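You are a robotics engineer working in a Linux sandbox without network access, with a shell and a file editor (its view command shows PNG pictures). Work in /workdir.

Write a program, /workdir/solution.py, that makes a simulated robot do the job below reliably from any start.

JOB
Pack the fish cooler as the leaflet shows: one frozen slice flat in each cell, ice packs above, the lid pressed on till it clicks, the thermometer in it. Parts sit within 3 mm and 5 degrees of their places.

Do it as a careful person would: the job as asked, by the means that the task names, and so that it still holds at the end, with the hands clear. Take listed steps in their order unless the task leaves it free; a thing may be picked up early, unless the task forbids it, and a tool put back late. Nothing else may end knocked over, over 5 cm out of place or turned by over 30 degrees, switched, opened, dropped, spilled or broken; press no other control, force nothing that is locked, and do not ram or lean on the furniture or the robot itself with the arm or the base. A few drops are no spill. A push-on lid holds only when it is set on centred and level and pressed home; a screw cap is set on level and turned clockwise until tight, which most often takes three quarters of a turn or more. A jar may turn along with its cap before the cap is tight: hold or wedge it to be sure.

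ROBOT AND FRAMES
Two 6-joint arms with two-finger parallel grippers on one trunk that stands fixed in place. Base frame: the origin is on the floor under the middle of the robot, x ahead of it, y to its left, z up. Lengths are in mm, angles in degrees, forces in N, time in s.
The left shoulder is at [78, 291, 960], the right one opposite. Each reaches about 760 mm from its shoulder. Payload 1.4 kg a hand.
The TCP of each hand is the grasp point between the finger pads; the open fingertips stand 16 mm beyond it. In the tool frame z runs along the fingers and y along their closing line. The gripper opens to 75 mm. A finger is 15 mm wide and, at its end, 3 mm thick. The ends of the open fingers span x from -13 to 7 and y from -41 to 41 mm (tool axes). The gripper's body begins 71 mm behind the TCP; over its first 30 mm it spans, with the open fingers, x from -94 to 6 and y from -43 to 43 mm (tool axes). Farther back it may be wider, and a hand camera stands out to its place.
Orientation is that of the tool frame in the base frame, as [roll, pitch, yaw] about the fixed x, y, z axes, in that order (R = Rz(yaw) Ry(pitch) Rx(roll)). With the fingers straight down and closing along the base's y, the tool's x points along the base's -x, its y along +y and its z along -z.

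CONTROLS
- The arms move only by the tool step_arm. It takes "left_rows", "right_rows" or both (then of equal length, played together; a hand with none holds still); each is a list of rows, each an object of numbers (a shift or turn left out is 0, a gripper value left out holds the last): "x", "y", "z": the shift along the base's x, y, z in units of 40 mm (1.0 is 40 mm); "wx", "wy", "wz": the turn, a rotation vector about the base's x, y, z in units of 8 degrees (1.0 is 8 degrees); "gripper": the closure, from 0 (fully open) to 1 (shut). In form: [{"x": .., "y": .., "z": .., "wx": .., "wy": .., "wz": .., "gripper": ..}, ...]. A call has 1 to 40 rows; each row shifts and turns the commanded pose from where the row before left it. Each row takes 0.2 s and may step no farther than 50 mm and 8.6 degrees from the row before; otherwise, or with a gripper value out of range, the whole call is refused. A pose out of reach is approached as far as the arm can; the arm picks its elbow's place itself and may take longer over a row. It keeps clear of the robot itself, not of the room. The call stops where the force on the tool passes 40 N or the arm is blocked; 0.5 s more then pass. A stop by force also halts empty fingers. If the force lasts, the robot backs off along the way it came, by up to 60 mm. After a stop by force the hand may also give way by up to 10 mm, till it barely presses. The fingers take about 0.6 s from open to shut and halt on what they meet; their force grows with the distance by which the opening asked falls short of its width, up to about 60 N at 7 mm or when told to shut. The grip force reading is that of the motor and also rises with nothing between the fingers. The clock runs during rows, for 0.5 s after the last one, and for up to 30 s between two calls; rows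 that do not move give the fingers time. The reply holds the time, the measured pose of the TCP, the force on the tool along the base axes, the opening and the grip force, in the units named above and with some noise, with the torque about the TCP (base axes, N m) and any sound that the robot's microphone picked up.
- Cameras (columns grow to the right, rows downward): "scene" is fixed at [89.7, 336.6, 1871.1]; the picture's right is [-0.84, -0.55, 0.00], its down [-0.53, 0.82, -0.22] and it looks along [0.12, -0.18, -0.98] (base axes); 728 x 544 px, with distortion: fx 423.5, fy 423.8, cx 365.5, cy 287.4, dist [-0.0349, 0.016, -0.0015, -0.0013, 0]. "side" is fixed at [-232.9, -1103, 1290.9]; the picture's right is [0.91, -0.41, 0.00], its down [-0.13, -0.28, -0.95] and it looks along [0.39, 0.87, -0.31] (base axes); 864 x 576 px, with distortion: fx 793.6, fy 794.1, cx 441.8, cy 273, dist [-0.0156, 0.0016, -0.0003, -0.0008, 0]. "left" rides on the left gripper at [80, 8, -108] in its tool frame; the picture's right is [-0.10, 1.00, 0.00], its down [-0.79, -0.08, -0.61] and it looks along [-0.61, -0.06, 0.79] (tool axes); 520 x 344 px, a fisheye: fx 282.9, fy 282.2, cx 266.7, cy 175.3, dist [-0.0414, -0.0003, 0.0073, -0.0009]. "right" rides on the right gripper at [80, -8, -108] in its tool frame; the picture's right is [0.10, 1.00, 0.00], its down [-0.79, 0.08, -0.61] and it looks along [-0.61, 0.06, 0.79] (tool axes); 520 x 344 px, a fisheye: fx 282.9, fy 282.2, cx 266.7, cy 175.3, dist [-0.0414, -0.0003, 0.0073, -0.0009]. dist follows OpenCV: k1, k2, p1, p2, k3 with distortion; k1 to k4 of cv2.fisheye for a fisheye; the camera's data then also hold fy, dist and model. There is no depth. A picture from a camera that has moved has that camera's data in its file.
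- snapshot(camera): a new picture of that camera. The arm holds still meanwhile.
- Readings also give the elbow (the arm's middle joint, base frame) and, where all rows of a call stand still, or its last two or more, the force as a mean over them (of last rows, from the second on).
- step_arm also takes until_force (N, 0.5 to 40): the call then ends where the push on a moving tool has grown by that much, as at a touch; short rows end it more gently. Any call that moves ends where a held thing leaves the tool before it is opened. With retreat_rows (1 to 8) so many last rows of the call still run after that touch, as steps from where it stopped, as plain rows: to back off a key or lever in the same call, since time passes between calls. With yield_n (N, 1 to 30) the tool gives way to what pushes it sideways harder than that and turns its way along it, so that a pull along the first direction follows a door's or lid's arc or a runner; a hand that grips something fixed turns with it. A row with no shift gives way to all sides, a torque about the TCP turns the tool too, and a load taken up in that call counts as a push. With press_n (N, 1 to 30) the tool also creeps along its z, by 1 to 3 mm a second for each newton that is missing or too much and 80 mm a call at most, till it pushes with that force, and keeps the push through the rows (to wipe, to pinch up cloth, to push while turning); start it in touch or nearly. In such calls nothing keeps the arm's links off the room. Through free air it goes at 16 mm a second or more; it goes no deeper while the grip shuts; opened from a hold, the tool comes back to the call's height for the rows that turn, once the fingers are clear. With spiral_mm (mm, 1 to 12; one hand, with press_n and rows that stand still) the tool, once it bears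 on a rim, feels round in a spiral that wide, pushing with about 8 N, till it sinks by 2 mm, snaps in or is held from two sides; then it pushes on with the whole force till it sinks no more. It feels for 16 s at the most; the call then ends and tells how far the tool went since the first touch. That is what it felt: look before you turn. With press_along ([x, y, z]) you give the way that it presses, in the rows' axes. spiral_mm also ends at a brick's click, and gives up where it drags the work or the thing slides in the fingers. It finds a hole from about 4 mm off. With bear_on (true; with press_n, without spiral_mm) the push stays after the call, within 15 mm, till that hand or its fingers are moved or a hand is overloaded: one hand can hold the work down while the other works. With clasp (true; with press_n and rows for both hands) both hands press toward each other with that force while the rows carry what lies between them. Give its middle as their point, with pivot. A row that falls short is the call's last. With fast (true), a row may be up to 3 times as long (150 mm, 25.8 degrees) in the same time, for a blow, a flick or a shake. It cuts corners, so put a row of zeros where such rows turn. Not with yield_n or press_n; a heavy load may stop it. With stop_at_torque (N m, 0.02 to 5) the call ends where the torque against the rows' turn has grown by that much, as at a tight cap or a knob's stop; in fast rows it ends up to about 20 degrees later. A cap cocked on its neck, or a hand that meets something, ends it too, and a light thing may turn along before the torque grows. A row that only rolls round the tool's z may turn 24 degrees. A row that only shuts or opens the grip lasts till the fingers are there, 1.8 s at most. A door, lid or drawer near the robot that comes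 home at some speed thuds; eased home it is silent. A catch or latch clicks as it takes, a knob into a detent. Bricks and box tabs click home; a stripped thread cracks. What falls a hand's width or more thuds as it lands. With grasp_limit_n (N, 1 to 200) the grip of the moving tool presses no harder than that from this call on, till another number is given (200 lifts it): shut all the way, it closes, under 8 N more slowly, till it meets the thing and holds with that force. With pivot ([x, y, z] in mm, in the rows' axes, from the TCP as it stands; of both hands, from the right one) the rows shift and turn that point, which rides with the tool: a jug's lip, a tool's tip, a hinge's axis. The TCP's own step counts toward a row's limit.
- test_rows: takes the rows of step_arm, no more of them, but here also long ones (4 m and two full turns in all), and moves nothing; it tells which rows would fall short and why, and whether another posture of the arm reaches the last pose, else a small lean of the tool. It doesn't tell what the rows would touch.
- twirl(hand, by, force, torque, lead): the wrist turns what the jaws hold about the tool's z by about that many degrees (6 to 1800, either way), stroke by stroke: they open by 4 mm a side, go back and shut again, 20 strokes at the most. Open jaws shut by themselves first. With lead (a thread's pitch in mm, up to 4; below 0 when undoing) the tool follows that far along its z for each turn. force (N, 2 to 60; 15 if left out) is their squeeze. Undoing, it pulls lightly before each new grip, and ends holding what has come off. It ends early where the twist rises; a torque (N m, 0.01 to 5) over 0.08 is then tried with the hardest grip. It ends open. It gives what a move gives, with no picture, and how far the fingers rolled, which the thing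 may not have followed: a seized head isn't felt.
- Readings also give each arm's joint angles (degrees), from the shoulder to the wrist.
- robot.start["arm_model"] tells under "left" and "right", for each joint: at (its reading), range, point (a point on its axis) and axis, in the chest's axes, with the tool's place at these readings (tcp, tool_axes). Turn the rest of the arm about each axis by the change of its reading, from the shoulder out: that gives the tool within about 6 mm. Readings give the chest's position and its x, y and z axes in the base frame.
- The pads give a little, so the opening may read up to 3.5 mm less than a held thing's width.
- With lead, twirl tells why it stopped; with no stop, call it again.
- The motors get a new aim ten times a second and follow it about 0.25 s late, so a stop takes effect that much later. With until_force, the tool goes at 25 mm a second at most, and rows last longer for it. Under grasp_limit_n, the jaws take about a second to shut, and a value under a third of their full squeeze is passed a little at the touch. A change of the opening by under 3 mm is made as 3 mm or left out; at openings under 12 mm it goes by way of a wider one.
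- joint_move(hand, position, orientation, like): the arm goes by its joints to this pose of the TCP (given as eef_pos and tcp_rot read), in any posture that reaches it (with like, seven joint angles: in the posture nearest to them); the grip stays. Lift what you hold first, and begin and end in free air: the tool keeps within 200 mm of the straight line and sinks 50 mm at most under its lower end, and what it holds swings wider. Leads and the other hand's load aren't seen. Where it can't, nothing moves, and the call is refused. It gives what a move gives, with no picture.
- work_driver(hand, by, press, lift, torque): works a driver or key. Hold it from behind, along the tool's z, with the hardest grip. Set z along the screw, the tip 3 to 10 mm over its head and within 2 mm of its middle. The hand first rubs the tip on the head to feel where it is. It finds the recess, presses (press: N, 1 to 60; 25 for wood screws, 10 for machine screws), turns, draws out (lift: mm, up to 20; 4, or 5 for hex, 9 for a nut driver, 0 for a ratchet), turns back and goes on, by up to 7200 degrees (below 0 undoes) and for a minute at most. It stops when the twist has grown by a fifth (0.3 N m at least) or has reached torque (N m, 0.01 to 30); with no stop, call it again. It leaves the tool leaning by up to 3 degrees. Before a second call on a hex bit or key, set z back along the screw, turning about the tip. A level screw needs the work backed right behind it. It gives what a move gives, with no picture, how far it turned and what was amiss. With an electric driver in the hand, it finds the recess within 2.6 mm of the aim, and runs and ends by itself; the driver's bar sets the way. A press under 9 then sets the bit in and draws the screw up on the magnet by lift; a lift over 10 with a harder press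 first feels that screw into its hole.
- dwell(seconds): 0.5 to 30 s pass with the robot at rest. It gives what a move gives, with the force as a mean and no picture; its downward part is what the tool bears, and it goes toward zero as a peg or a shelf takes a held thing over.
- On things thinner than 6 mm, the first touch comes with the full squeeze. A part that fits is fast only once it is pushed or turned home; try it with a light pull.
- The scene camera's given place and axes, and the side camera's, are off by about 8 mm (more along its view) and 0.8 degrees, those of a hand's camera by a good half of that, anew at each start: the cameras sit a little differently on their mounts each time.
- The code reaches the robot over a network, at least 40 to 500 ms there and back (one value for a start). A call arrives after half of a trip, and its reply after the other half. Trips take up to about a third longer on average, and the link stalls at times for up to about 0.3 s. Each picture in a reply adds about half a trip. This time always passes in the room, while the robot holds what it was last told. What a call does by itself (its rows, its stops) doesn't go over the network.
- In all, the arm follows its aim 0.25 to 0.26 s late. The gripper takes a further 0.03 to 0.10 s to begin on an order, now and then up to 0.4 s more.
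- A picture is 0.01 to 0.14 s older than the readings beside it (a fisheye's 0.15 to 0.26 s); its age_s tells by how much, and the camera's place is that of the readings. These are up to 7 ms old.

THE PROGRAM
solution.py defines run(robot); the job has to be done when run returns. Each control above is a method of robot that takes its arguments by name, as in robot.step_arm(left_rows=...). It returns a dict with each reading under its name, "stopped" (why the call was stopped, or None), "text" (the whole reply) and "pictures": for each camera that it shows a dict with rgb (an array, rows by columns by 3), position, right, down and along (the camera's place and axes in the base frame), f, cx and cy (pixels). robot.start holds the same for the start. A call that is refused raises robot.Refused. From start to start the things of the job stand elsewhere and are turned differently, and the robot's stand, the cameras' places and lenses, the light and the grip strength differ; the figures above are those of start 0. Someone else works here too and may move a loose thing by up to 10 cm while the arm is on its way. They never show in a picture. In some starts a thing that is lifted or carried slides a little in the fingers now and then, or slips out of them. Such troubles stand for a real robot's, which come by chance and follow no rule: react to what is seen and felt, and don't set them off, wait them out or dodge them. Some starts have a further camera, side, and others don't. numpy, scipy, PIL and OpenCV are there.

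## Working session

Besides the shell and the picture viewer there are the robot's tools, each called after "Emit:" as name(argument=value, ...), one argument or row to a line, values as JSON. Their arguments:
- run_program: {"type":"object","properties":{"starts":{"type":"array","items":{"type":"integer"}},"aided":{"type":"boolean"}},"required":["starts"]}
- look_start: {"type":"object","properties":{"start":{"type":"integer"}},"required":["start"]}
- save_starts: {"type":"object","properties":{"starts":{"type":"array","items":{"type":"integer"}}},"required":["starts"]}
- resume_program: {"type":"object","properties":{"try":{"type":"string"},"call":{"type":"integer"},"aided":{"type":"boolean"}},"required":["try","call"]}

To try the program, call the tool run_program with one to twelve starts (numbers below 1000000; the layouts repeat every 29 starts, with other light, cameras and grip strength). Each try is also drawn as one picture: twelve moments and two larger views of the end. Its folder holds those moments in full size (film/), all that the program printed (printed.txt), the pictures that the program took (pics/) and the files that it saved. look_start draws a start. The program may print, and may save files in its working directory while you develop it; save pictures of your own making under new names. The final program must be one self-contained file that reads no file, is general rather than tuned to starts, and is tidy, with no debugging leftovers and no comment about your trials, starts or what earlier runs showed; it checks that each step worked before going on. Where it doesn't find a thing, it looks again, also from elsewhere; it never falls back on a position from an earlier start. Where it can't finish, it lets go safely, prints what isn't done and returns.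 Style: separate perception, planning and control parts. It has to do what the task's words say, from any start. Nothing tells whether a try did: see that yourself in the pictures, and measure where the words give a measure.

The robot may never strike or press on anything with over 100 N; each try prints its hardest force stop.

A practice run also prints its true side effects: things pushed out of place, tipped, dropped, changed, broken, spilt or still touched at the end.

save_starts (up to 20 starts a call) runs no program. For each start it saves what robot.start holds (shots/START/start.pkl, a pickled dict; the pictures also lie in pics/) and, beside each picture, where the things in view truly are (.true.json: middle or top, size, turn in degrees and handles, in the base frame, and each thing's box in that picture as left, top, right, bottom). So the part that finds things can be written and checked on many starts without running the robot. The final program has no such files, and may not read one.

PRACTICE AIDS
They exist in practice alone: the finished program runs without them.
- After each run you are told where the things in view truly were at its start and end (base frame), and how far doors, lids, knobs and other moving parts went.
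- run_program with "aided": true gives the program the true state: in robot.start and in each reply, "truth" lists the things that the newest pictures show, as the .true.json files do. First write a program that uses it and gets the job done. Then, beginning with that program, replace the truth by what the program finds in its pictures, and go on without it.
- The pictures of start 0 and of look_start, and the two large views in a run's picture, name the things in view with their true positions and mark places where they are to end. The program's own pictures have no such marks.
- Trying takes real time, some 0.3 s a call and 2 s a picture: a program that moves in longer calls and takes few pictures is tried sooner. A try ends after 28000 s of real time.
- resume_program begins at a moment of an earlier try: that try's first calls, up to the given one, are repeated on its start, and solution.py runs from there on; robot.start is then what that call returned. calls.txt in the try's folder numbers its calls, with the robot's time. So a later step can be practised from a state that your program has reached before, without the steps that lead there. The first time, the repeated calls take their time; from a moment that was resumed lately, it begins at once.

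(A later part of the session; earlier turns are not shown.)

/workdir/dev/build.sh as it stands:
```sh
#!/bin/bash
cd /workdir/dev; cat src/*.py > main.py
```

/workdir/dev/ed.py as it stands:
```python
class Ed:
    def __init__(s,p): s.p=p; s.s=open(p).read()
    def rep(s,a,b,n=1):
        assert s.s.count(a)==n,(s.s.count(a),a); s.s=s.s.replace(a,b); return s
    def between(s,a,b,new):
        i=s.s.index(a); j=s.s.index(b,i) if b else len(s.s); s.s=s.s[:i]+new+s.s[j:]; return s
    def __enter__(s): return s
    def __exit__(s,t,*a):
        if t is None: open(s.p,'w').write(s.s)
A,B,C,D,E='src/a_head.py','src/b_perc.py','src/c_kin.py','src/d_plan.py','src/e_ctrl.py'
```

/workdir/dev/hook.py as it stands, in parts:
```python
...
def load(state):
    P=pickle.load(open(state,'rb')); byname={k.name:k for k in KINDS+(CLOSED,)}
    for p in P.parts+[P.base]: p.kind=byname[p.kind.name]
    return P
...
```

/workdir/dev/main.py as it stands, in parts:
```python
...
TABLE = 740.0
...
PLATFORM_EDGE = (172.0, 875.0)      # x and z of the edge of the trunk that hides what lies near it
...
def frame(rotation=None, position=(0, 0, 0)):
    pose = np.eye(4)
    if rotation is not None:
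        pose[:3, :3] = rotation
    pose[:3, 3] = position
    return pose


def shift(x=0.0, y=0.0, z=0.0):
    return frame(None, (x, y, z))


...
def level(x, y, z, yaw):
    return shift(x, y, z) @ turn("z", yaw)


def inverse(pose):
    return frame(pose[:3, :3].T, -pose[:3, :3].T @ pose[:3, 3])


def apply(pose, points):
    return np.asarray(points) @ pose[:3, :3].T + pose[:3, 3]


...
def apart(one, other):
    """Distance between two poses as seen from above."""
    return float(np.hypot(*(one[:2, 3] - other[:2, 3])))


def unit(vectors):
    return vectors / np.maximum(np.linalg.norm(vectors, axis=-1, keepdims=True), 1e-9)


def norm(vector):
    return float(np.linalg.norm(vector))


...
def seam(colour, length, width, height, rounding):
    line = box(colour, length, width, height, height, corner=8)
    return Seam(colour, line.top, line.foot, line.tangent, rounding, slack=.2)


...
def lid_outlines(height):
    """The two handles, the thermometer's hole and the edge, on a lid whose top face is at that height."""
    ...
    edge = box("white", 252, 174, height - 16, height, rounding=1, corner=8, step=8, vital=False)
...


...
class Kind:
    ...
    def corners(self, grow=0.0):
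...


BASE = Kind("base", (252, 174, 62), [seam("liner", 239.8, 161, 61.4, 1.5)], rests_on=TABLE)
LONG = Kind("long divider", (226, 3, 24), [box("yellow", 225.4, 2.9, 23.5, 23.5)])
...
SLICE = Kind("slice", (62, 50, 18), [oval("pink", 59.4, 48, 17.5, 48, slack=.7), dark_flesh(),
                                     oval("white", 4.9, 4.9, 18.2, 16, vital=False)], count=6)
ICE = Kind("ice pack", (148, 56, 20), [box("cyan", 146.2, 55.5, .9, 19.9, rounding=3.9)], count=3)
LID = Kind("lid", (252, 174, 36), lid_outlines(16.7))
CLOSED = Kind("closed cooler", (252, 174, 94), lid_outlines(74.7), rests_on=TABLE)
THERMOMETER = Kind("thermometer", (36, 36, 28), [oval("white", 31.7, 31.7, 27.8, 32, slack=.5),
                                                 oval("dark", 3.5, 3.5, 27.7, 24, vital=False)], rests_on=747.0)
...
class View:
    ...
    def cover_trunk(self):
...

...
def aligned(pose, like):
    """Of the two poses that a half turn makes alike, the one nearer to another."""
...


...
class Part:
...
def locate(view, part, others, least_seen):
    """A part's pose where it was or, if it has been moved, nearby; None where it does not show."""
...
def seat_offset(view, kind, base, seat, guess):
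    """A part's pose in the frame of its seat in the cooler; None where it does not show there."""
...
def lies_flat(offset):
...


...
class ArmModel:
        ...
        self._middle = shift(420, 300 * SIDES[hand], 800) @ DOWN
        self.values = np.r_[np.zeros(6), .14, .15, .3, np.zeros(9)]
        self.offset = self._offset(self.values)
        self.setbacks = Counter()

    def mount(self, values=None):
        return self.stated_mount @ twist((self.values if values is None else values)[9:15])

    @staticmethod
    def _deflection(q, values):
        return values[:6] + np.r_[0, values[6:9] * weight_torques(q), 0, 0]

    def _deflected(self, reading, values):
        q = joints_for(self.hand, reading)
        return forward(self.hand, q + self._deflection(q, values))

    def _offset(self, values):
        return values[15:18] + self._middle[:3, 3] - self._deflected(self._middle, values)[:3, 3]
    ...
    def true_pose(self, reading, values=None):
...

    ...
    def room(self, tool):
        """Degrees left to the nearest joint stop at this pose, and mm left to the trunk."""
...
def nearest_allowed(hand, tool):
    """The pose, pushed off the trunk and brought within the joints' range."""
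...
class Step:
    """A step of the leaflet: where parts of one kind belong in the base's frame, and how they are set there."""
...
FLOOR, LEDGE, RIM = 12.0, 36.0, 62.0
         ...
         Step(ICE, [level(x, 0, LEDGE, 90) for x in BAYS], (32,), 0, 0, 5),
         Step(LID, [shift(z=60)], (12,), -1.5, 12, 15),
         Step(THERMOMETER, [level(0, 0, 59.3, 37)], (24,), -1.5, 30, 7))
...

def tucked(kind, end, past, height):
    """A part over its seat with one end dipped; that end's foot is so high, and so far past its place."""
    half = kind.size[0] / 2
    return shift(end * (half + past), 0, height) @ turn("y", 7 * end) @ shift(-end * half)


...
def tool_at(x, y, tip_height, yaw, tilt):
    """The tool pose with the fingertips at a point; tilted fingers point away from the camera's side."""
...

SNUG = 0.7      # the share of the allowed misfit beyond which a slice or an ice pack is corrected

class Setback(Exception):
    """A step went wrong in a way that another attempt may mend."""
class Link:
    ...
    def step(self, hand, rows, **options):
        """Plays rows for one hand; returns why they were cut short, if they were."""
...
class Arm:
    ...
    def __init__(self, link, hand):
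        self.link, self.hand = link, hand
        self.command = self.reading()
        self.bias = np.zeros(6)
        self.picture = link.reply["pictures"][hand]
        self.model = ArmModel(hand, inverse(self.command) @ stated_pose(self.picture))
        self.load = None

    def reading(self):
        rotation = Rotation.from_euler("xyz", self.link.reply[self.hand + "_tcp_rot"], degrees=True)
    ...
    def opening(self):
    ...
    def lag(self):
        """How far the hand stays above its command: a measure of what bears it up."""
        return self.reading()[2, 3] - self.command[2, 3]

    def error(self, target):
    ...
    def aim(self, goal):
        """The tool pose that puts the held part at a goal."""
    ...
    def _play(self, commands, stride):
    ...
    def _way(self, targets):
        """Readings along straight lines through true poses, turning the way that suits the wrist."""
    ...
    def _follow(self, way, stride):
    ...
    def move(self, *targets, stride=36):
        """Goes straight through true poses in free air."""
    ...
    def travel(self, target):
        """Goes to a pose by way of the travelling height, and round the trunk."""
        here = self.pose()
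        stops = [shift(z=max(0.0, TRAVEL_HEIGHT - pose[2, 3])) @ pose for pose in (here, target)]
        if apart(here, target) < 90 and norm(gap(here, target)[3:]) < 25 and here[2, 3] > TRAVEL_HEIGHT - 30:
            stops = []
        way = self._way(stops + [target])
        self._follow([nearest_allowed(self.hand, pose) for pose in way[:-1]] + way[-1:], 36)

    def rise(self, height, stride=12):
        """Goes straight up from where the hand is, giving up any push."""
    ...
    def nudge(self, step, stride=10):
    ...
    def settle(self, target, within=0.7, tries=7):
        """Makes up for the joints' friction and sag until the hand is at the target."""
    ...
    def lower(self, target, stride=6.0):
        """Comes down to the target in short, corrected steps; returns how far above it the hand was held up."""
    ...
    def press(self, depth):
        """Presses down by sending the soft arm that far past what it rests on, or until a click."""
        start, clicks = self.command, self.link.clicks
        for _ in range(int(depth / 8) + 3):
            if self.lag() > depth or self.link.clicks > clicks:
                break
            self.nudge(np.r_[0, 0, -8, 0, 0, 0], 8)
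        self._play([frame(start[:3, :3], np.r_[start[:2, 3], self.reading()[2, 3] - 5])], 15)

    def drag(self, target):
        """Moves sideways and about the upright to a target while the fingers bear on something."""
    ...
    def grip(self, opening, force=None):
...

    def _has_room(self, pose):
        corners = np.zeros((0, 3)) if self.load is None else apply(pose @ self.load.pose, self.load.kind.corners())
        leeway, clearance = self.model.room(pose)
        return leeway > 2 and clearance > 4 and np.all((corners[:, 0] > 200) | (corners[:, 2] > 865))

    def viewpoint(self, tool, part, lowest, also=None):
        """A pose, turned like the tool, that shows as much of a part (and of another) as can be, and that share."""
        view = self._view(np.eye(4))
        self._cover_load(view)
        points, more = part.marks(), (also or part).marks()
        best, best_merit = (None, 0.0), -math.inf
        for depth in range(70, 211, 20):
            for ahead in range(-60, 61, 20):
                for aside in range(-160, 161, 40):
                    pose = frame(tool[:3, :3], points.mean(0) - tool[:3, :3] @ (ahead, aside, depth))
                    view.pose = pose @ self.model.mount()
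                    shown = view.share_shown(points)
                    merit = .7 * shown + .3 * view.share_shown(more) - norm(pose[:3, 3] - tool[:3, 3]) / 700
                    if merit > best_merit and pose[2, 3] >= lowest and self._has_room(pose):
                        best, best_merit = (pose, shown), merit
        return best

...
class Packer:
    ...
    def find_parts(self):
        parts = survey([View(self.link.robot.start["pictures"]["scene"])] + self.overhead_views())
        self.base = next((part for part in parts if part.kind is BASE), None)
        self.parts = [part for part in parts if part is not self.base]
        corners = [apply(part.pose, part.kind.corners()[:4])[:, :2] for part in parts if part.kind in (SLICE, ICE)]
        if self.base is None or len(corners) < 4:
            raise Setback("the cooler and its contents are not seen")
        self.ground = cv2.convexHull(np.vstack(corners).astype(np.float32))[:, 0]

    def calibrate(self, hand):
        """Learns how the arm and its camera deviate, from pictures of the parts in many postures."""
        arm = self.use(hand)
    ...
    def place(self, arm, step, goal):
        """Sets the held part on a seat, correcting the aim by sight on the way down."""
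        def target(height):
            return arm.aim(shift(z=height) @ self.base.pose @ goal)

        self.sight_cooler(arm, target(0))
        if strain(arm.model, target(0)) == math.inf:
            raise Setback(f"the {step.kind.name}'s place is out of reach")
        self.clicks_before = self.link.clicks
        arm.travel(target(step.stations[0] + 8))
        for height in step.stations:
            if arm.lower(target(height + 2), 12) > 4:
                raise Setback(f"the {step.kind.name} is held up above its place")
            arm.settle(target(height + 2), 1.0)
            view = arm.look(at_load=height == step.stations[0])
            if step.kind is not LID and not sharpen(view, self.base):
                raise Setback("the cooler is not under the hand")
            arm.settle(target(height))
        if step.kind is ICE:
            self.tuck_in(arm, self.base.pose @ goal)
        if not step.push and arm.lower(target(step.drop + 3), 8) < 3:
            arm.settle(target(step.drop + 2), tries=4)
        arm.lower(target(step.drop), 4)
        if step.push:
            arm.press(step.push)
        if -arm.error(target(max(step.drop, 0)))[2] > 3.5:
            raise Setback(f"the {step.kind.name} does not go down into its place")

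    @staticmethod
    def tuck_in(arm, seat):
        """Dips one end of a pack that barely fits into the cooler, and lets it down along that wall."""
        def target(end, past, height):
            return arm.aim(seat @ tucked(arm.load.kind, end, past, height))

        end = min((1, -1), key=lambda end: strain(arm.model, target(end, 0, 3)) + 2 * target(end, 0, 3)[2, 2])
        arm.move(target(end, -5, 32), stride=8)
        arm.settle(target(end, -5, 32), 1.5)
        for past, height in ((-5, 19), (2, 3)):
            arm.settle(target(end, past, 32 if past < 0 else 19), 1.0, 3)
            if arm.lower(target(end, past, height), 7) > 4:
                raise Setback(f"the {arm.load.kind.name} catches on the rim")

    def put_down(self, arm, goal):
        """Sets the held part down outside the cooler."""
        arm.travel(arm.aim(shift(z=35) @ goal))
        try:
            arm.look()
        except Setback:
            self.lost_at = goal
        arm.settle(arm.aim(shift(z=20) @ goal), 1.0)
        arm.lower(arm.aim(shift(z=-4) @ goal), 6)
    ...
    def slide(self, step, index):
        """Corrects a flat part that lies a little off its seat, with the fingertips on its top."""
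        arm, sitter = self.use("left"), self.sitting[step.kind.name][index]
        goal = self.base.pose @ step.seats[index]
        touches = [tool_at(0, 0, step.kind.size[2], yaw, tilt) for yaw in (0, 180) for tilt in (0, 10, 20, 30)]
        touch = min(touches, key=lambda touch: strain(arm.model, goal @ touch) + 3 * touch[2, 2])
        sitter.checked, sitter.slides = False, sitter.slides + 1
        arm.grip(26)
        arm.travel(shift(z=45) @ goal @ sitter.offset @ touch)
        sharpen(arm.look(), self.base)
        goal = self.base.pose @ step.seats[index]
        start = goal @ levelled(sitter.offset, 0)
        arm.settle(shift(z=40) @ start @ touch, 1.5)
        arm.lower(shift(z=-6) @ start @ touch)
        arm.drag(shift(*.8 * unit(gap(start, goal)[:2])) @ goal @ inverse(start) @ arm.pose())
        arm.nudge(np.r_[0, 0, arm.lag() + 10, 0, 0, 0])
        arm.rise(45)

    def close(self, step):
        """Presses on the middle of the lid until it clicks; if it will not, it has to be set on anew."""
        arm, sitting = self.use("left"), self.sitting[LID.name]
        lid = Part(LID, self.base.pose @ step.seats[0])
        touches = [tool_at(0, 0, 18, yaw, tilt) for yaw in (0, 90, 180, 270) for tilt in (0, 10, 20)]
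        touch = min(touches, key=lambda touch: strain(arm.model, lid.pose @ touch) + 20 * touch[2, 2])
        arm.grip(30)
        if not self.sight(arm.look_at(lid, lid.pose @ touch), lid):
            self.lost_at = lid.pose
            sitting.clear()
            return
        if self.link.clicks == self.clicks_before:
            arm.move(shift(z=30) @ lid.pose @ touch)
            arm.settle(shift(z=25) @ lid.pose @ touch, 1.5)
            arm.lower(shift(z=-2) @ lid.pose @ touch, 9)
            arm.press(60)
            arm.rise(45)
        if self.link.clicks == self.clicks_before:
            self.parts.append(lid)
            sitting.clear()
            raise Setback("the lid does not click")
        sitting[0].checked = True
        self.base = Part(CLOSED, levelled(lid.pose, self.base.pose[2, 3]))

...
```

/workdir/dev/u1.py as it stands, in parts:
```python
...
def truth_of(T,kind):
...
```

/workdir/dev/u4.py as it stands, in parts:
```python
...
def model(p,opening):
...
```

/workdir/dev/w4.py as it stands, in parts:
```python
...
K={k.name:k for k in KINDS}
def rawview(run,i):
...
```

View /workdir/v/a.png

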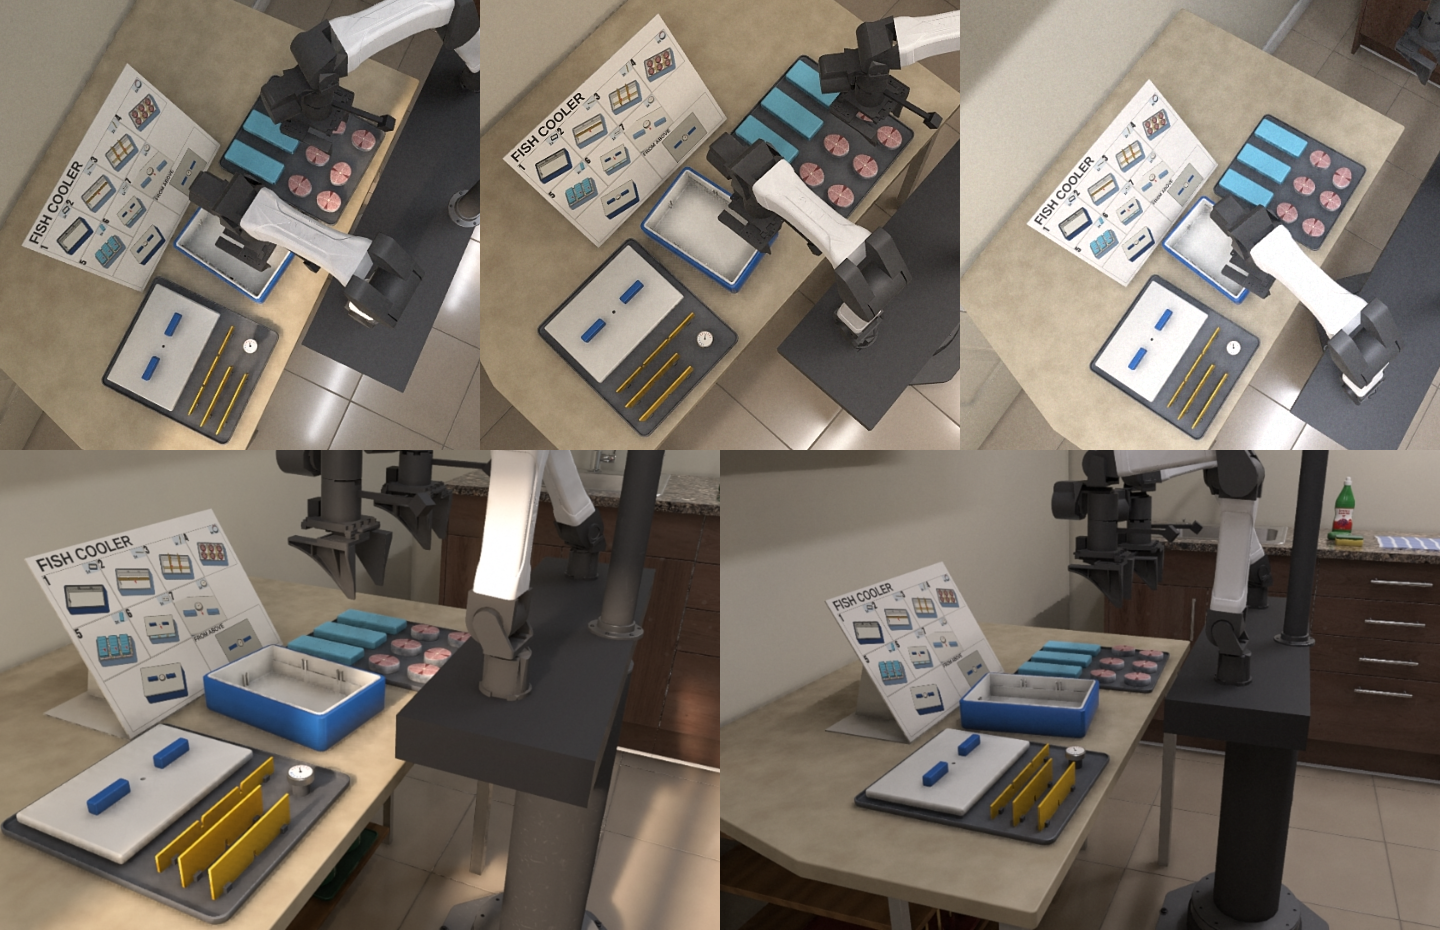

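```bash
cd /workdir; for s in 5 28; do echo == $s; grep -E "MOVE|SEAT|SETBACK|SLIDE|!!" runs/017_start$s/log.txt | sed -n '/MOVE slice/,/MOVE lid/p' | sed -E 's/ l0.0//g; s/ +/ /g' | cut -c1-130; done; grep -B9 -A12 "not under the hand" runs/017_start28/log.txt | cut -c1-150
```

```text
== 5
[243/361s] MOVE slice left tilt 24 cost 1.6 (390.8 -67.2 744.0 y8.2) -> (-76.7 -37.6 12.0 y-90.0) seat 0
[284/410s] SEAT slice [-76.7 -37.6] [ 2.4 -1. -0.1 -0. 0. -1.5] truth [ 1.6 -1.5 0. -1. ]
[286/411s] SEAT slice [-76.7 -37.6] [ 2.3 -1. -0. -0. 0. -1.8] truth [ 1.6 -1.5 0. -1. ]
[286/411s] SLIDE slice 0
[309/440s] SEAT slice [-76.7 -37.6] [-1.7 1. 0.2 0. 0. -2.4] truth [-1.5 0.4 0. -2. ]
[309/440s] MOVE slice right tilt 28 cost 2.1 (473.9 -252.4 744.0 y176.9) -> (-76.7 37.6 12.0 y90.0) seat 1
[345/488s] SEAT slice [-76.7 37.6] [ 0.9 -0.9 0.1 -0. 0.1 -0. ] truth [ 1.8 -1.3 0. 0. ]
[345/488s] MOVE slice right tilt 10 cost 1.8 (473.7 -67.2 744.0 y171.4) -> (392.3 -78.5 744.0 y160.0) seat None
[369/519s] MOVE slice left tilt 20 cost 1.2 (392.3 -78.5 744.0 y160.0) -> (0.0 -37.6 12.0 y90.0) seat 2
[406/570s] SEAT slice [ 0. -37.6] [ 2.1 0.7 -0.1 -0. -0. -1.6] truth [ 2.6 0.8 0. -2. ]
[408/571s] SEAT slice [ 0. -37.6] [ 1.9 0.7 -0. -0. 0. -1.4] truth [ 2.6 0.8 0. -2. ]
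[408/571s] MOVE slice right tilt 10 cost 2.0 (474.3 -160.2 744.0 y5.0) -> (392.3 -78.5 744.0 y-20.0) seat None
[437/613s] MOVE slice left tilt 20 cost 1.2 (392.3 -78.5 744.0 y-20.0) -> (0.0 37.6 12.0 y-90.0) seat 3
[483/673s] SEAT slice [ 0. 37.6] [-0.8 0. 0. 0. 0. 1.3] truth [-0.6 0.3 0. 1. ]
[483/673s] MOVE slice right tilt 10 cost 1.8 (390.7 -160.3 744.0 y-5.8) -> (392.3 -78.5 744.0 y-20.0) seat None
[513/714s] MOVE slice left tilt 20 cost 1.2 (392.3 -78.5 744.0 y-20.0) -> (76.7 -37.6 12.0 y-90.0) seat 4
[551/767s] SEAT slice [ 76.7 -37.6] [ 1.1 0.5 -0. 0. 0. -0.3] truth [ 1.2 1.4 0. -1. ]
[551/767s] MOVE slice right tilt 10 cost 2.6 (375.8 -271.6 744.0 y58.8) -> (392.3 -78.5 744.0 y100.0) seat None
[581/808s] MOVE slice left tilt 20 cost 1.9 (392.3 -78.5 744.0 y100.0) -> (76.7 37.6 12.0 y90.0) seat 5
[587/821s] SETBACK the slice is not under the hand
[588/824s] MOVE slice left tilt 24 cost 2.4 (389.6 -82.3 746.3 y100.3 l0.1) -> (76.7 37.6 12.0 y90.0) seat 5
[590/825s] SETBACK the slice does not lie as expected
[590/825s] MOVE slice right tilt 10 cost 1.8 (393.1 -181.0 747.5 y100.1 l0.2) -> (392.3 -78.5 744.0 y100.0) seat None
[614/864s] MOVE slice left tilt 28 cost 2.9 (392.3 -78.5 744.0 y100.0) -> (76.7 37.6 12.0 y90.0) seat 5
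[646/910s] SEAT slice [76.7 37.6] [ 1. 1.5 0. -0. 0. -0.7] truth [ 2. 2. 0. -2.]
[646/910s] MOVE ice pack right tilt 38 cost 2.8 (604.1 -67.4 744.0 y-0.0) -> (-76.7 0.0 36.0 y-90.0) seat 0
[700/975s] SEAT ice pack [-76.7 0. ] [-0.8 -1. -0.3 0. -0. -0.2] truth [ 1.3 -0.6 0. 0. ]
[700/975s] MOVE ice pack right tilt 30 cost 4.6 (604.8 -160.1 744.0 y-179.9) -> (440.3 -94.5 744.0 y160.0) seat None
[725/1007s] MOVE ice pack left tilt 30 cost 1.9 (440.3 -94.5 744.0 y160.0) -> (0.0 0.0 36.0 y90.0) seat 1
[776/1070s] SEAT ice pack [0. 0.] [-0.5 -1.5 0. 0. -0. 0.3] truth [ 0. -1. 0. 0.]
[776/1070s] MOVE ice pack right tilt 30 cost 4.8 (604.8 -253.4 744.0 y-0.0) -> (440.3 -94.5 744.0 y-20.0) seat None
[802/1108s] MOVE ice pack left tilt 30 cost 1.9 (440.3 -94.5 744.0 y-20.0) -> (76.7 0.0 36.0 y-90.0) seat 2
[854/1173s] SEAT ice pack [76.7 0. ] [-0.1 -0.5 -0.2 -0. -0.1 -0.1] truth [ 0.7 -0.3 0. 0. ]
[854/1173s] MOVE lid left tilt 30 cost 2.5 (594.2 460.1 744.0 y90.8) -> (0.0 0.0 60.0 y0.0) seat 0
== 28
[191/354s] MOVE slice left tilt 4 cost 1.6 (284.5 -100.2 744.0 y-5.1) -> (0.0 37.6 12.0 y-90.0) seat 3
[231/413s] SEAT slice [ 0. 37.6] [-0. -1.6 0. 0. 0. 0.3] truth [ 0.4 -1.7 0. 0. ]
[231/413s] MOVE slice left tilt 0 cost 2.6 (201.8 -105.4 744.0 y11.3) -> (76.7 37.6 12.0 y-90.0) seat 5
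[268/466s] SEAT slice [76.7 37.6] [ 1. 0.6 0. -0. 0. 0.9] truth [1.2 0.8 0. 0. ]
[268/466s] MOVE slice right tilt 4 cost 1.5 (296.9 -283.8 744.0 y-178.9) -> (-76.7 37.6 12.0 y90.0) seat 1
[309/529s] SEAT slice [-76.7 37.6] [-0.7 0.5 0. -0. 0. 0.5] truth [-0.2 -0.1 0. 0. ]
[309/529s] MOVE slice right tilt 10 cost 14.5 (290.4 -192.1 744.0 y8.8) -> (-76.7 -37.6 12.0 y-90.0) seat 0
[349/588s] SEAT slice [-76.7 -37.6] [ 0.4 -1.1 0. 0. 0. 0.4] truth [ 1.8 -1. 0. 0. ]
[349/588s] MOVE slice right tilt -8 cost 4.0 (207.5 -197.5 744.0 y-2.4) -> (282.7 -127.5 744.0 y-40.0) seat None
[374/628s] MOVE slice left tilt 10 cost 0.7 (282.7 -127.5 744.0 y-40.0) -> (0.0 -37.6 12.0 y-90.0) seat 2
[381/645s] SETBACK the slice is not under the hand
[382/648s] MOVE slice left tilt 10 cost 2.8 (280.1 -127.9 744.2 y-39.8) -> (0.0 -37.6 12.0 y-90.0) seat 2
[384/650s] SETBACK the slice does not lie as expected
[384/650s] MOVE slice right tilt -8 cost 12.2 (211.7 -125.6 745.3 y-38.3) -> (282.7 -127.5 744.0 y-40.0) seat None
[413/702s] MOVE slice left tilt 15 cost 1.9 (282.7 -127.5 744.0 y-40.0) -> (0.0 -37.6 12.0 y-90.0) seat 2
[460/776s] SEAT slice [ 0. -37.6] [-2. -0.1 0.1 0. 0. -0.4] truth [-0.4 0.7 0. -1. ]
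[460/776s] MOVE slice right tilt -16 cost 10.4 (221.3 -272.5 744.0 y103.5) -> (266.7 -143.5 744.0 y100.0) seat None
[490/827s] MOVE slice left tilt 10 cost 1.2 (266.7 -143.5 744.0 y100.0) -> (76.7 -37.6 12.0 y90.0) seat 4
[532/894s] SEAT slice [ 76.7 -37.6] [ 1.1 0.1 0. -0. 0. -0.3] truth [1.2 0.1 0. 0. ]
[532/894s] MOVE ice pack left tilt 22 cost 0.8 (414.7 -91.8 744.0 y3.8) -> (76.7 0.0 36.0 y-90.0) seat 2
[584/968s] SEAT ice pack [76.7 0. ] [-1.6 -0.2 0.1 0. 0. -0. ] truth [-1.4 -0.4 0. 0. ]
[584/968s] MOVE ice pack right tilt 15 cost 0.1 (420.5 -184.0 744.0 y3.7) -> (-76.7 0.0 36.0 y-90.0) seat 0
[629/1037s] SEAT ice pack [-76.7 0. ] [ 0.9 -0.1 -0.3 0. -0. -0.2] truth [ 2.3 -0.7 0. -1. ]
[629/1037s] MOVE ice pack right tilt 30 cost 1.8 (426.3 -276.6 744.0 y3.7) -> (0.0 0.0 36.0 y-90.0) seat 1
[679/1108s] SEAT ice pack [0. 0.] [-1.2 -1. -0.1 0. -0. 0. ] truth [-0.1 -1. 0. 0. ]
[679/1108s] MOVE lid left tilt 8 cost 0.3 (400.4 472.0 744.0 y90.8) -> (0.0 0.0 60.0 y0.0) seat 0
[373/626s]    grip 61 -> 60.9 0.1
[374/628s] STATE 374 slice
[374/628s] MOVE slice left tilt 10 cost 0.7 (282.7 -127.5 744.0 y-40.0 l0.0) -> (0.0 -37.6 12.0 y-90.0 l0.0) seat 2
[376/635s]    grip 66 -> 65.9 0.0
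[378/641s] PIC 60 left take_hold
[378/641s]    refit slice m48/48/48 s0.7 (280.1 -127.9 744.2 y-39.8 l0.0) d[-1.7 -1.9  0.2  0.   0.   0.2]
[380/645s]    settle 1 [ 0.8 -0.8  2.1 -0.1  0.   0.1] lag 3.2 
[381/645s] PIC 61 left take_hold
[381/645s]    refit slice m0/48/48 s0.0 NONE
[381/645s] SETBACK the slice is not under the hand
[382/648s] STATE 382 slice
[382/648s] MOVE slice left tilt 10 cost 2.8 (280.1 -127.9 744.2 y-39.8 l0.0) -> (0.0 -37.6 12.0 y-90.0 l0.0) seat 2
[382/648s]    grip 66 -> 65.9 0.1
[384/650s] PIC 62 left take_hold
[384/650s]    refit slice m0/48/48 s0.0 NONE
[384/650s]    refit slice m48/48/48 s0.7 (211.7 -125.6 745.3 y-38.3 l0.0) d[ 1.   1.3  1.1 -0.  -0.   1.7]
[384/650s] SETBACK the slice does not lie as expected
[384/650s] STATE 384 slice
[384/650s] MOVE slice right tilt -8 cost 12.2 (211.7 -125.6 745.3 y-38.3 l0.0) -> (282.7 -127.5 744.0 y-40.0 l0.0) seat None
[386/659s]    grip 66 -> 65.9 0.1
[388/665s] PIC 63 right take_hold
[388/665s]    refit slice m48/48/48 s0.5 (212.6 -125.2 746.0 y-37.9 l0.0) d[ 0.5  0.8  0.7 -0.   0.   0.4]
```

```bash
cd /workdir/dev; cat > x9.py <<'E'
# seat measurement errors, along and across the line of sight
from w5 import *
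import main
def cases(runs):
    for run in runs:
        txt=open(glob.glob(f'../runs/{run}*')[0]+'/log.txt').read()
        for m in re.finditer(r'PIC (\d+) (left|right) examine\n(?:.*(?:refit|ends).*\n)+.*SEAT (slice|ice pack) \[([^\]]*)\] \[([^\]]*)\]',txt):
            yield run,int(m[1]),m[2],K[m[3]],np.array(m[4].split(),float),np.array(m[5].split(),float)
def measure(runs,verbose=False):
    R={}
    for run,i,hand,k,s,o in cases(runs):
        d,m,tool,v=rawview(run,i); v.cover_trunk(); B=Part(BASE,d['base']); p=locate(v,B,[],.2)
        if p is None: continue
        B.pose=p; seat=level(*s,FLOOR if k is SLICE else LEDGE,90)
        off=main.seat_offset(v,k,B,seat,np.eye(4)); tb=truth_of(d['truth'],BASE); tp=truth_of(d['truth'],k)
        if off is None or not tb or not tp or not lies_flat(off): continue
        S=aligned(tb[0],p)@seat; t=min(tp,key=lambda t:apart(t,S))
        if apart(t,S)>8: continue
        e=(off[:2,3]-(inverse(S)@t)[:2,3]); eye=(inverse(p@seat)@v.pose)[:3,3]; u=unit(eye[:2]); ang=math.degrees(math.atan2(norm(eye[:2]),eye[2]))
        R.setdefault(k.name,[]).append((e@u,e[0]*u[1]-e[1]*u[0],ang,hand=='right',*e))
        if verbose and norm(e)>1.4: print(run,i,hand,k.name,s,'err',e,'along %.1f'%(e@u),'ang %.0f'%ang,'eye',eye)
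    for n,r in R.items():
        r=np.array(r)
        for lo,hi in((0,25),(25,35),(35,45),(45,70)):
            q=r[(r[:,2]>=lo)&(r[:,2]<hi)]
            if len(q): print(n,'angle',lo,hi,'n',len(q),'along %.2f±%.2f across %.2f±%.2f'%(q[:,0].mean(),q[:,0].std(),q[:,1].mean(),q[:,1].std()))
RUNS='015_start0 015_start1 015_start5 015_start28 017_start0 017_start1 017_start5 017_start28'.split()
if __name__=='__main__': measure(sys.argv[1:] or RUNS,True)
E
python3 x9.py
```

```text
017_start1 65 left slice [ 0.  37.6] err [0.9 1.2] along 0.8 ang 24 eye [ 92.5  -4.  209.1]
017_start1 75 left slice [ 76.7 -37.6] err [1.5 0. ] along -1.5 ang 14 eye [-59.3   6.  244.6]
017_start1 76 left slice [ 76.7 -37.6] err [1.5 0. ] along -1.5 ang 12 eye [-58.5   4.1 280.3]
017_start5 97 right ice pack [-76.7   0. ] err [-1.9 -0.4] along -1.9 ang 54 eye [196.7   5.2 145.6]
017_start28 56 right slice [-76.7 -37.6] err [-1.5  0. ] along -1.5 ang 39 eye [167.5   4.9 203.3]
017_start28 70 left slice [  0.  -37.6] err [-1.6 -0.7] along -1.3 ang 42 eye [180.1 -49.4 207.3]
017_start28 88 right ice pack [-76.7   0. ] err [-1.4  0.6] along -1.3 ang 38 eye [140.9   5.8 177.7]
slice angle 0 25 n 30 along -0.30±0.62 across -0.05±0.55
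slice angle 25 35 n 5 along -0.07±0.65 across -0.22±0.63
slice angle 35 45 n 19 along -0.35±0.53 across -0.11±0.49
slice angle 45 70 n 3 along -0.30±0.81 across -0.44±0.18
ice pack angle 25 35 n 1 along 0.70±0.00 across -0.24±0.00
ice pack angle 35 45 n 9 along -0.49±0.43 across -0.10±0.44
ice pack angle 45 70 n 10 along -0.80±0.51 across 0.39±0.24
```

```bash
cd /workdir/dev; python3 - <<'E'
from ed import *
with Ed(B) as e:
    e.rep('seam("liner", 239.8, 161, 61.4, 1.5)','seam("liner", 239.8, 161, 60.9, 1.5)')
with Ed(D) as e:
    e.rep('Step(LID, [shift(z=60)], (12,), -1.5, 12, 15)','Step(LID, [shift(z=60)], (12,), -1.5, 0, 15)')
    e.rep('''def tucked(kind''','''def evasion(kind, pose, back):
    """How far ahead a carried part has to go to keep off the trunk, and off the leaflet that leans at the back."""
    x, _, z = apply(pose, kind.corners()).T
    return max(PLATFORM_EDGE[0] + 25 - x.min(), min(0.0, (back + .55 * (z - TABLE) - x).min()))


def tucked(kind''')
with Ed(E) as e:
    e.rep('SNUG = 0.7 ','SNUG = 0.6 ')
    e.rep('''        self.load = None

    def reading''','''        self.load, self.back = None, math.inf

    def reading''')
    e.rep('''        return self.reading()[2, 3] - self.command[2, 3]
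''','''        return self.reading()[2, 3] + self.bias[2] - self.command[2, 3]
''')
    e.rep('''"""How far the hand stays above its command: a measure of what bears it up."""''','''"""How much higher the hand stays than it would in free air: a measure of what bears it up."""''')
    e.rep('''        way = self._way(stops + [target])
        self._follow([nearest_allowed(self.hand, pose) for pose in way[:-1]] + way[-1:], 36)
''','''        *way, end = self._way(stops + [target])
        self._follow([nearest_allowed(self.hand, shift(self._evasion(self.model.true_pose(pose))) @ pose)
                      for pose in way] + [end], 36)

    def _evasion(self, pose):
        return 0.0 if self.load is None else evasion(self.load.kind, pose @ self.load.pose, self.back)
''')
    e.rep('''        self._play([frame(start[:3, :3], np.r_[start[:2, 3], self.reading()[2, 3] - 5])], 15)
''','''        self.ease()

    def ease(self):
        """Gives up a downward push."""
        if self.lag() > 3:
            self.nudge(np.r_[0, 0, self.lag() - 1, 0, 0, 0], 15)
''')
    e.rep('''        start, clicks = self.command, self.link.clicks
''','''        clicks = self.link.clicks
''')
    e.rep('''        self.load = None
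        self.grip(self.opening() + spread)''','''        self.load = None
        self.ease()
        self.grip(self.opening() + spread)''')
    e.between('    def _has_room','    def viewpoint','''    def _has_room(self, pose):
        leeway, clearance = self.model.room(pose)
        hangs_low = self.load is not None and apply(pose @ self.load.pose, self.load.kind.corners())[:, 2].min() < 830
        return leeway > 2 and clearance > 4 and not hangs_low and self._evasion(pose) == 0

''')
    e.rep('''        self.ground = cv2.convexHull(np.vstack(corners).astype(np.float32))[:, 0]
''','''        self.ground = cv2.convexHull(np.vstack(corners).astype(np.float32))[:, 0]
        for arm in self.arms.values():
            arm.back = self.base.pose[0, 3] + 125
''')
    e.between('''        if step.kind is ICE:
            self.tuck_in''','''    @staticmethod
    def tuck_in''','''        if step.kind is ICE:
            self.tuck_in(arm, self.base.pose @ goal)
        if step.kind is THERMOMETER:
            self.find_hole(arm, goal, view.pose[:3, 3])
        if not step.push and arm.lower(target(step.drop + 3), 8) < 3:
            arm.settle(target(step.drop + 2), tries=4)
        arm.lower(target(step.drop), 4)
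        if step.push:
            arm.press(step.push)
        if -arm.error(target(max(step.drop, 0)))[2] > (8 if step.push else 3.5):
            raise Setback(f"the {step.kind.name} does not go down into its place")

    def find_hole(self, arm, goal, eye):
        """Lowers the thermometer into the lid. Where its tip meets the lid instead, that tells how far along
        the line of sight the hole truly is; failing that, it is tried round about."""
        def target(height):
            return arm.aim(shift(*around, height) @ self.base.pose @ goal)

        sight = apply(self.base.pose @ goal, (0, 0, STEM)) - eye
        ahead = unit(sight[:2])
        aside = np.array([-ahead[1], ahead[0]])
        for attempt, around in enumerate(2.5 * np.array([0 * ahead, 0 * ahead, ahead, -ahead, aside, -aside])):
            arm.settle(target(STEM + 6))
            above = arm.lower(target(6), 4) + 6
            if above < 8:
                return
            if attempt == 0:
                self.base.pose = shift(*sight * (above + .5 - STEM) / sight[2]) @ self.base.pose
            arm.nudge(np.r_[0, 0, arm.lag() + 8, 0, 0, 0])
        raise Setback("the thermometer does not find its hole")

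''')
    e.rep('''        arm.drag(shift(*.8 * unit''','''        arm.drag(shift(*.5 * unit''')
    e.between('''        if self.link.clicks == self.clicks_before:
            arm.move''','''        if self.link.clicks == self.clicks_before:
            self.parts''','''        arm.move(shift(z=30) @ lid.pose @ touch)
        arm.settle(shift(z=25) @ lid.pose @ touch, 1.5)
        arm.lower(shift(z=-2) @ lid.pose @ touch, 9)
        arm.press(60 if self.link.clicks == self.clicks_before else 40)
        arm.rise(45)
''')
    e.rep('tool_at(0, 0, 18, yaw, tilt) for yaw in (0, 90, 180, 270)','tool_at(0, 0, LID_TOP, yaw, tilt) for yaw in (0, 90, 180, 270)')
with Ed(B) as e:
    e.rep('lid_outlines(16.7)','lid_outlines(LID_TOP)'); e.rep('lid_outlines(74.7)','lid_outlines(58 + LID_TOP)')
    e.rep('''BASE = Kind("base"''','''LID_TOP, STEM = 16.7, 15.5      # height of the lid's top face; length of the thermometer's stem
BASE = Kind("base"''')
E
./build.sh; python3 x9.py | tail -7; grep -n "lag()" main.py; grep -E "lower|PRESS|  p \(" ../runs/017_start5/log.txt | tail -22 | cut -c1-140
```

```text
slice angle 0 25 n 30 along -0.11±0.63 across -0.05±0.56
slice angle 25 35 n 5 along 0.24±0.64 across -0.22±0.64
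slice angle 35 45 n 19 along 0.05±0.52 across -0.11±0.50
slice angle 45 70 n 3 along 0.23±0.81 across -0.45±0.17
ice pack angle 25 35 n 1 along 1.14±0.00 across -0.24±0.00
ice pack angle 35 45 n 9 along -0.07±0.43 across -0.11±0.44
ice pack angle 45 70 n 10 along -0.23±0.49 across 0.39±0.23
1247:            free = self.lag() if free is None or height - self.reading()[2, 3] > .6 * drop else free
1248:            if self.lag() > free + 9:
1256:            if self.lag() > depth or self.link.clicks > clicks:
1263:        if self.lag() > 3:
1264:            self.nudge(np.r_[0, 0, self.lag() - 1, 0, 0, 0], 15)
1552:            arm.nudge(np.r_[0, 0, arm.lag() + 8, 0, 0, 0])
1674:        arm.nudge(np.r_[0, 0, arm.lag() + 10, 0, 0, 0])
[771/1065s]    lower 4 [-0.6 -0.1  0.9 -0.  -0.  -0.1] lag -1.5 [-1.2, 0.5, -1.1]
[788/1089s]    lower 4 [-0.4 -0.5  0.7 -0.1 -0.1 -0.3] lag 6.1 [1.2, -0.5, 0.3]
[800/1105s]    lower 7 [-1.5 -0.4 -3.2 -0.2  0.4 -0.1] lag 13.5 [-2.2, -0.2, 6.6]
[815/1129s]    lower 4 [ 0.7 -1.4  2.9 -0.1 -0.2 -0. ] lag 5.1 [5.0, -6.4, -0.7]
[824/1142s]    lower 2 [-1.5  0.9 -0.2  0.3  0.2 -0.2] lag 0.4 [0.2, -0.8, -0.2]
[834/1152s]    lower 3 [ 0.1 -0.  -0.   0.1 -0.1 -0.1] lag 1.1 [0.0, -0.1, -0.9]
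[840/1158s]    lower 3 [ 2.8 -0.9  1.7 -0.2 -0.6  0. ] lag -3.9 [-6.0, 1.3, -1.1]
[842/1160s]    lower 2 [-2.  -0.7  1.7 -0.1 -0.5 -0. ] lag -4.9 [3.2, -1.2, -2.0]
[849/1168s]    lower 3 [ 0.3  0.2  0.4  0.1  0.1 -0. ] lag -2.4 [-0.7, -0.1, -2.3]
[866/1187s]    lower 4 [ 0.2 -0.2 -0.2  0.  -0.3 -0.1] lag 5.8 [-2.8, -1.1, 0.6]
[872/1199s]    lower 1 [ 1.4 -1.3  0.7 -0.3 -0.2 -0.1] lag -2.6 [0.4, 1.7, -0.9]
[886/1213s]    lower 8 [ 0.8  0.4 -0.4  0.1  0.   0.1] lag 5.2 [-2.3, -0.5, 3.9]
[887/1214s]       p (497.6 213.2 835.1 y177.4 l150.5) lag 12.7 [-1.4, 0.9, 7.8]
[888/1215s]    PRESS 12 clicks 0 (497.4 213.1 835.6 y177.5 l150.6) -> (497.5 212.7 835.9 y177.4 l150.5)
[904/1236s]    lower 3 [ 0.9  0.3  1.3 -0.2 -0.2  0.2] lag 5.3 [-4.2, 0.6, 0.3]
[911/1247s]    lower 1 [-0.5  0.3  1.1 -0.   0.1 -0.3] lag 6.0 [0.9, 0.3, 0.3]
[924/1260s]    lower 8 [-0.8  0.6 -0.2  0.3  0.2 -0. ] lag 7.0 [-5.0, 0.6, -0.2]
[925/1261s]       p (503.1 156.5 832.4 y87.8 l163.1) lag 10.3 [1.3, -0.1, 2.4]
[926/1262s]       p (503.1 156.3 832.0 y87.9 l163.1) lag 17.9 [3.6, -2.1, 7.2]
[927/1263s]       p (503.2 156.3 831.6 y87.9 l163.1) lag 25.4 [3.5, -1.3, 8.6]
[928/1264s]       p (503.3 156.4 831.1 y87.9 l163.0) lag 32.9 [3.5, -1.1, 11.7]
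[929/1265s]    PRESS 30 clicks 1 (502.9 156.8 837.1 y87.9 l163.1) -> (502.9 156.6 832.4 y87.9 l163.1)
```

```bash
cd /workdir && cat solution.py && cd dev && ./build.sh && wc -l main.py && python3 -m pyflakes main.py; ls /workdir/runs | tail -5
```

```text
import sys; sys.path.insert(0,'/workdir/dev')
import hook
from main import *
def run(robot):
    hook.ST['max_sb']=7
    hook.go(robot,lambda P:print('LEFT',[s.kind.name for s in P.pack()]))
1748 main.py
016_start0
017_start0
017_start1
017_start28
017_start5
python3.13: No module named pyflakes
```

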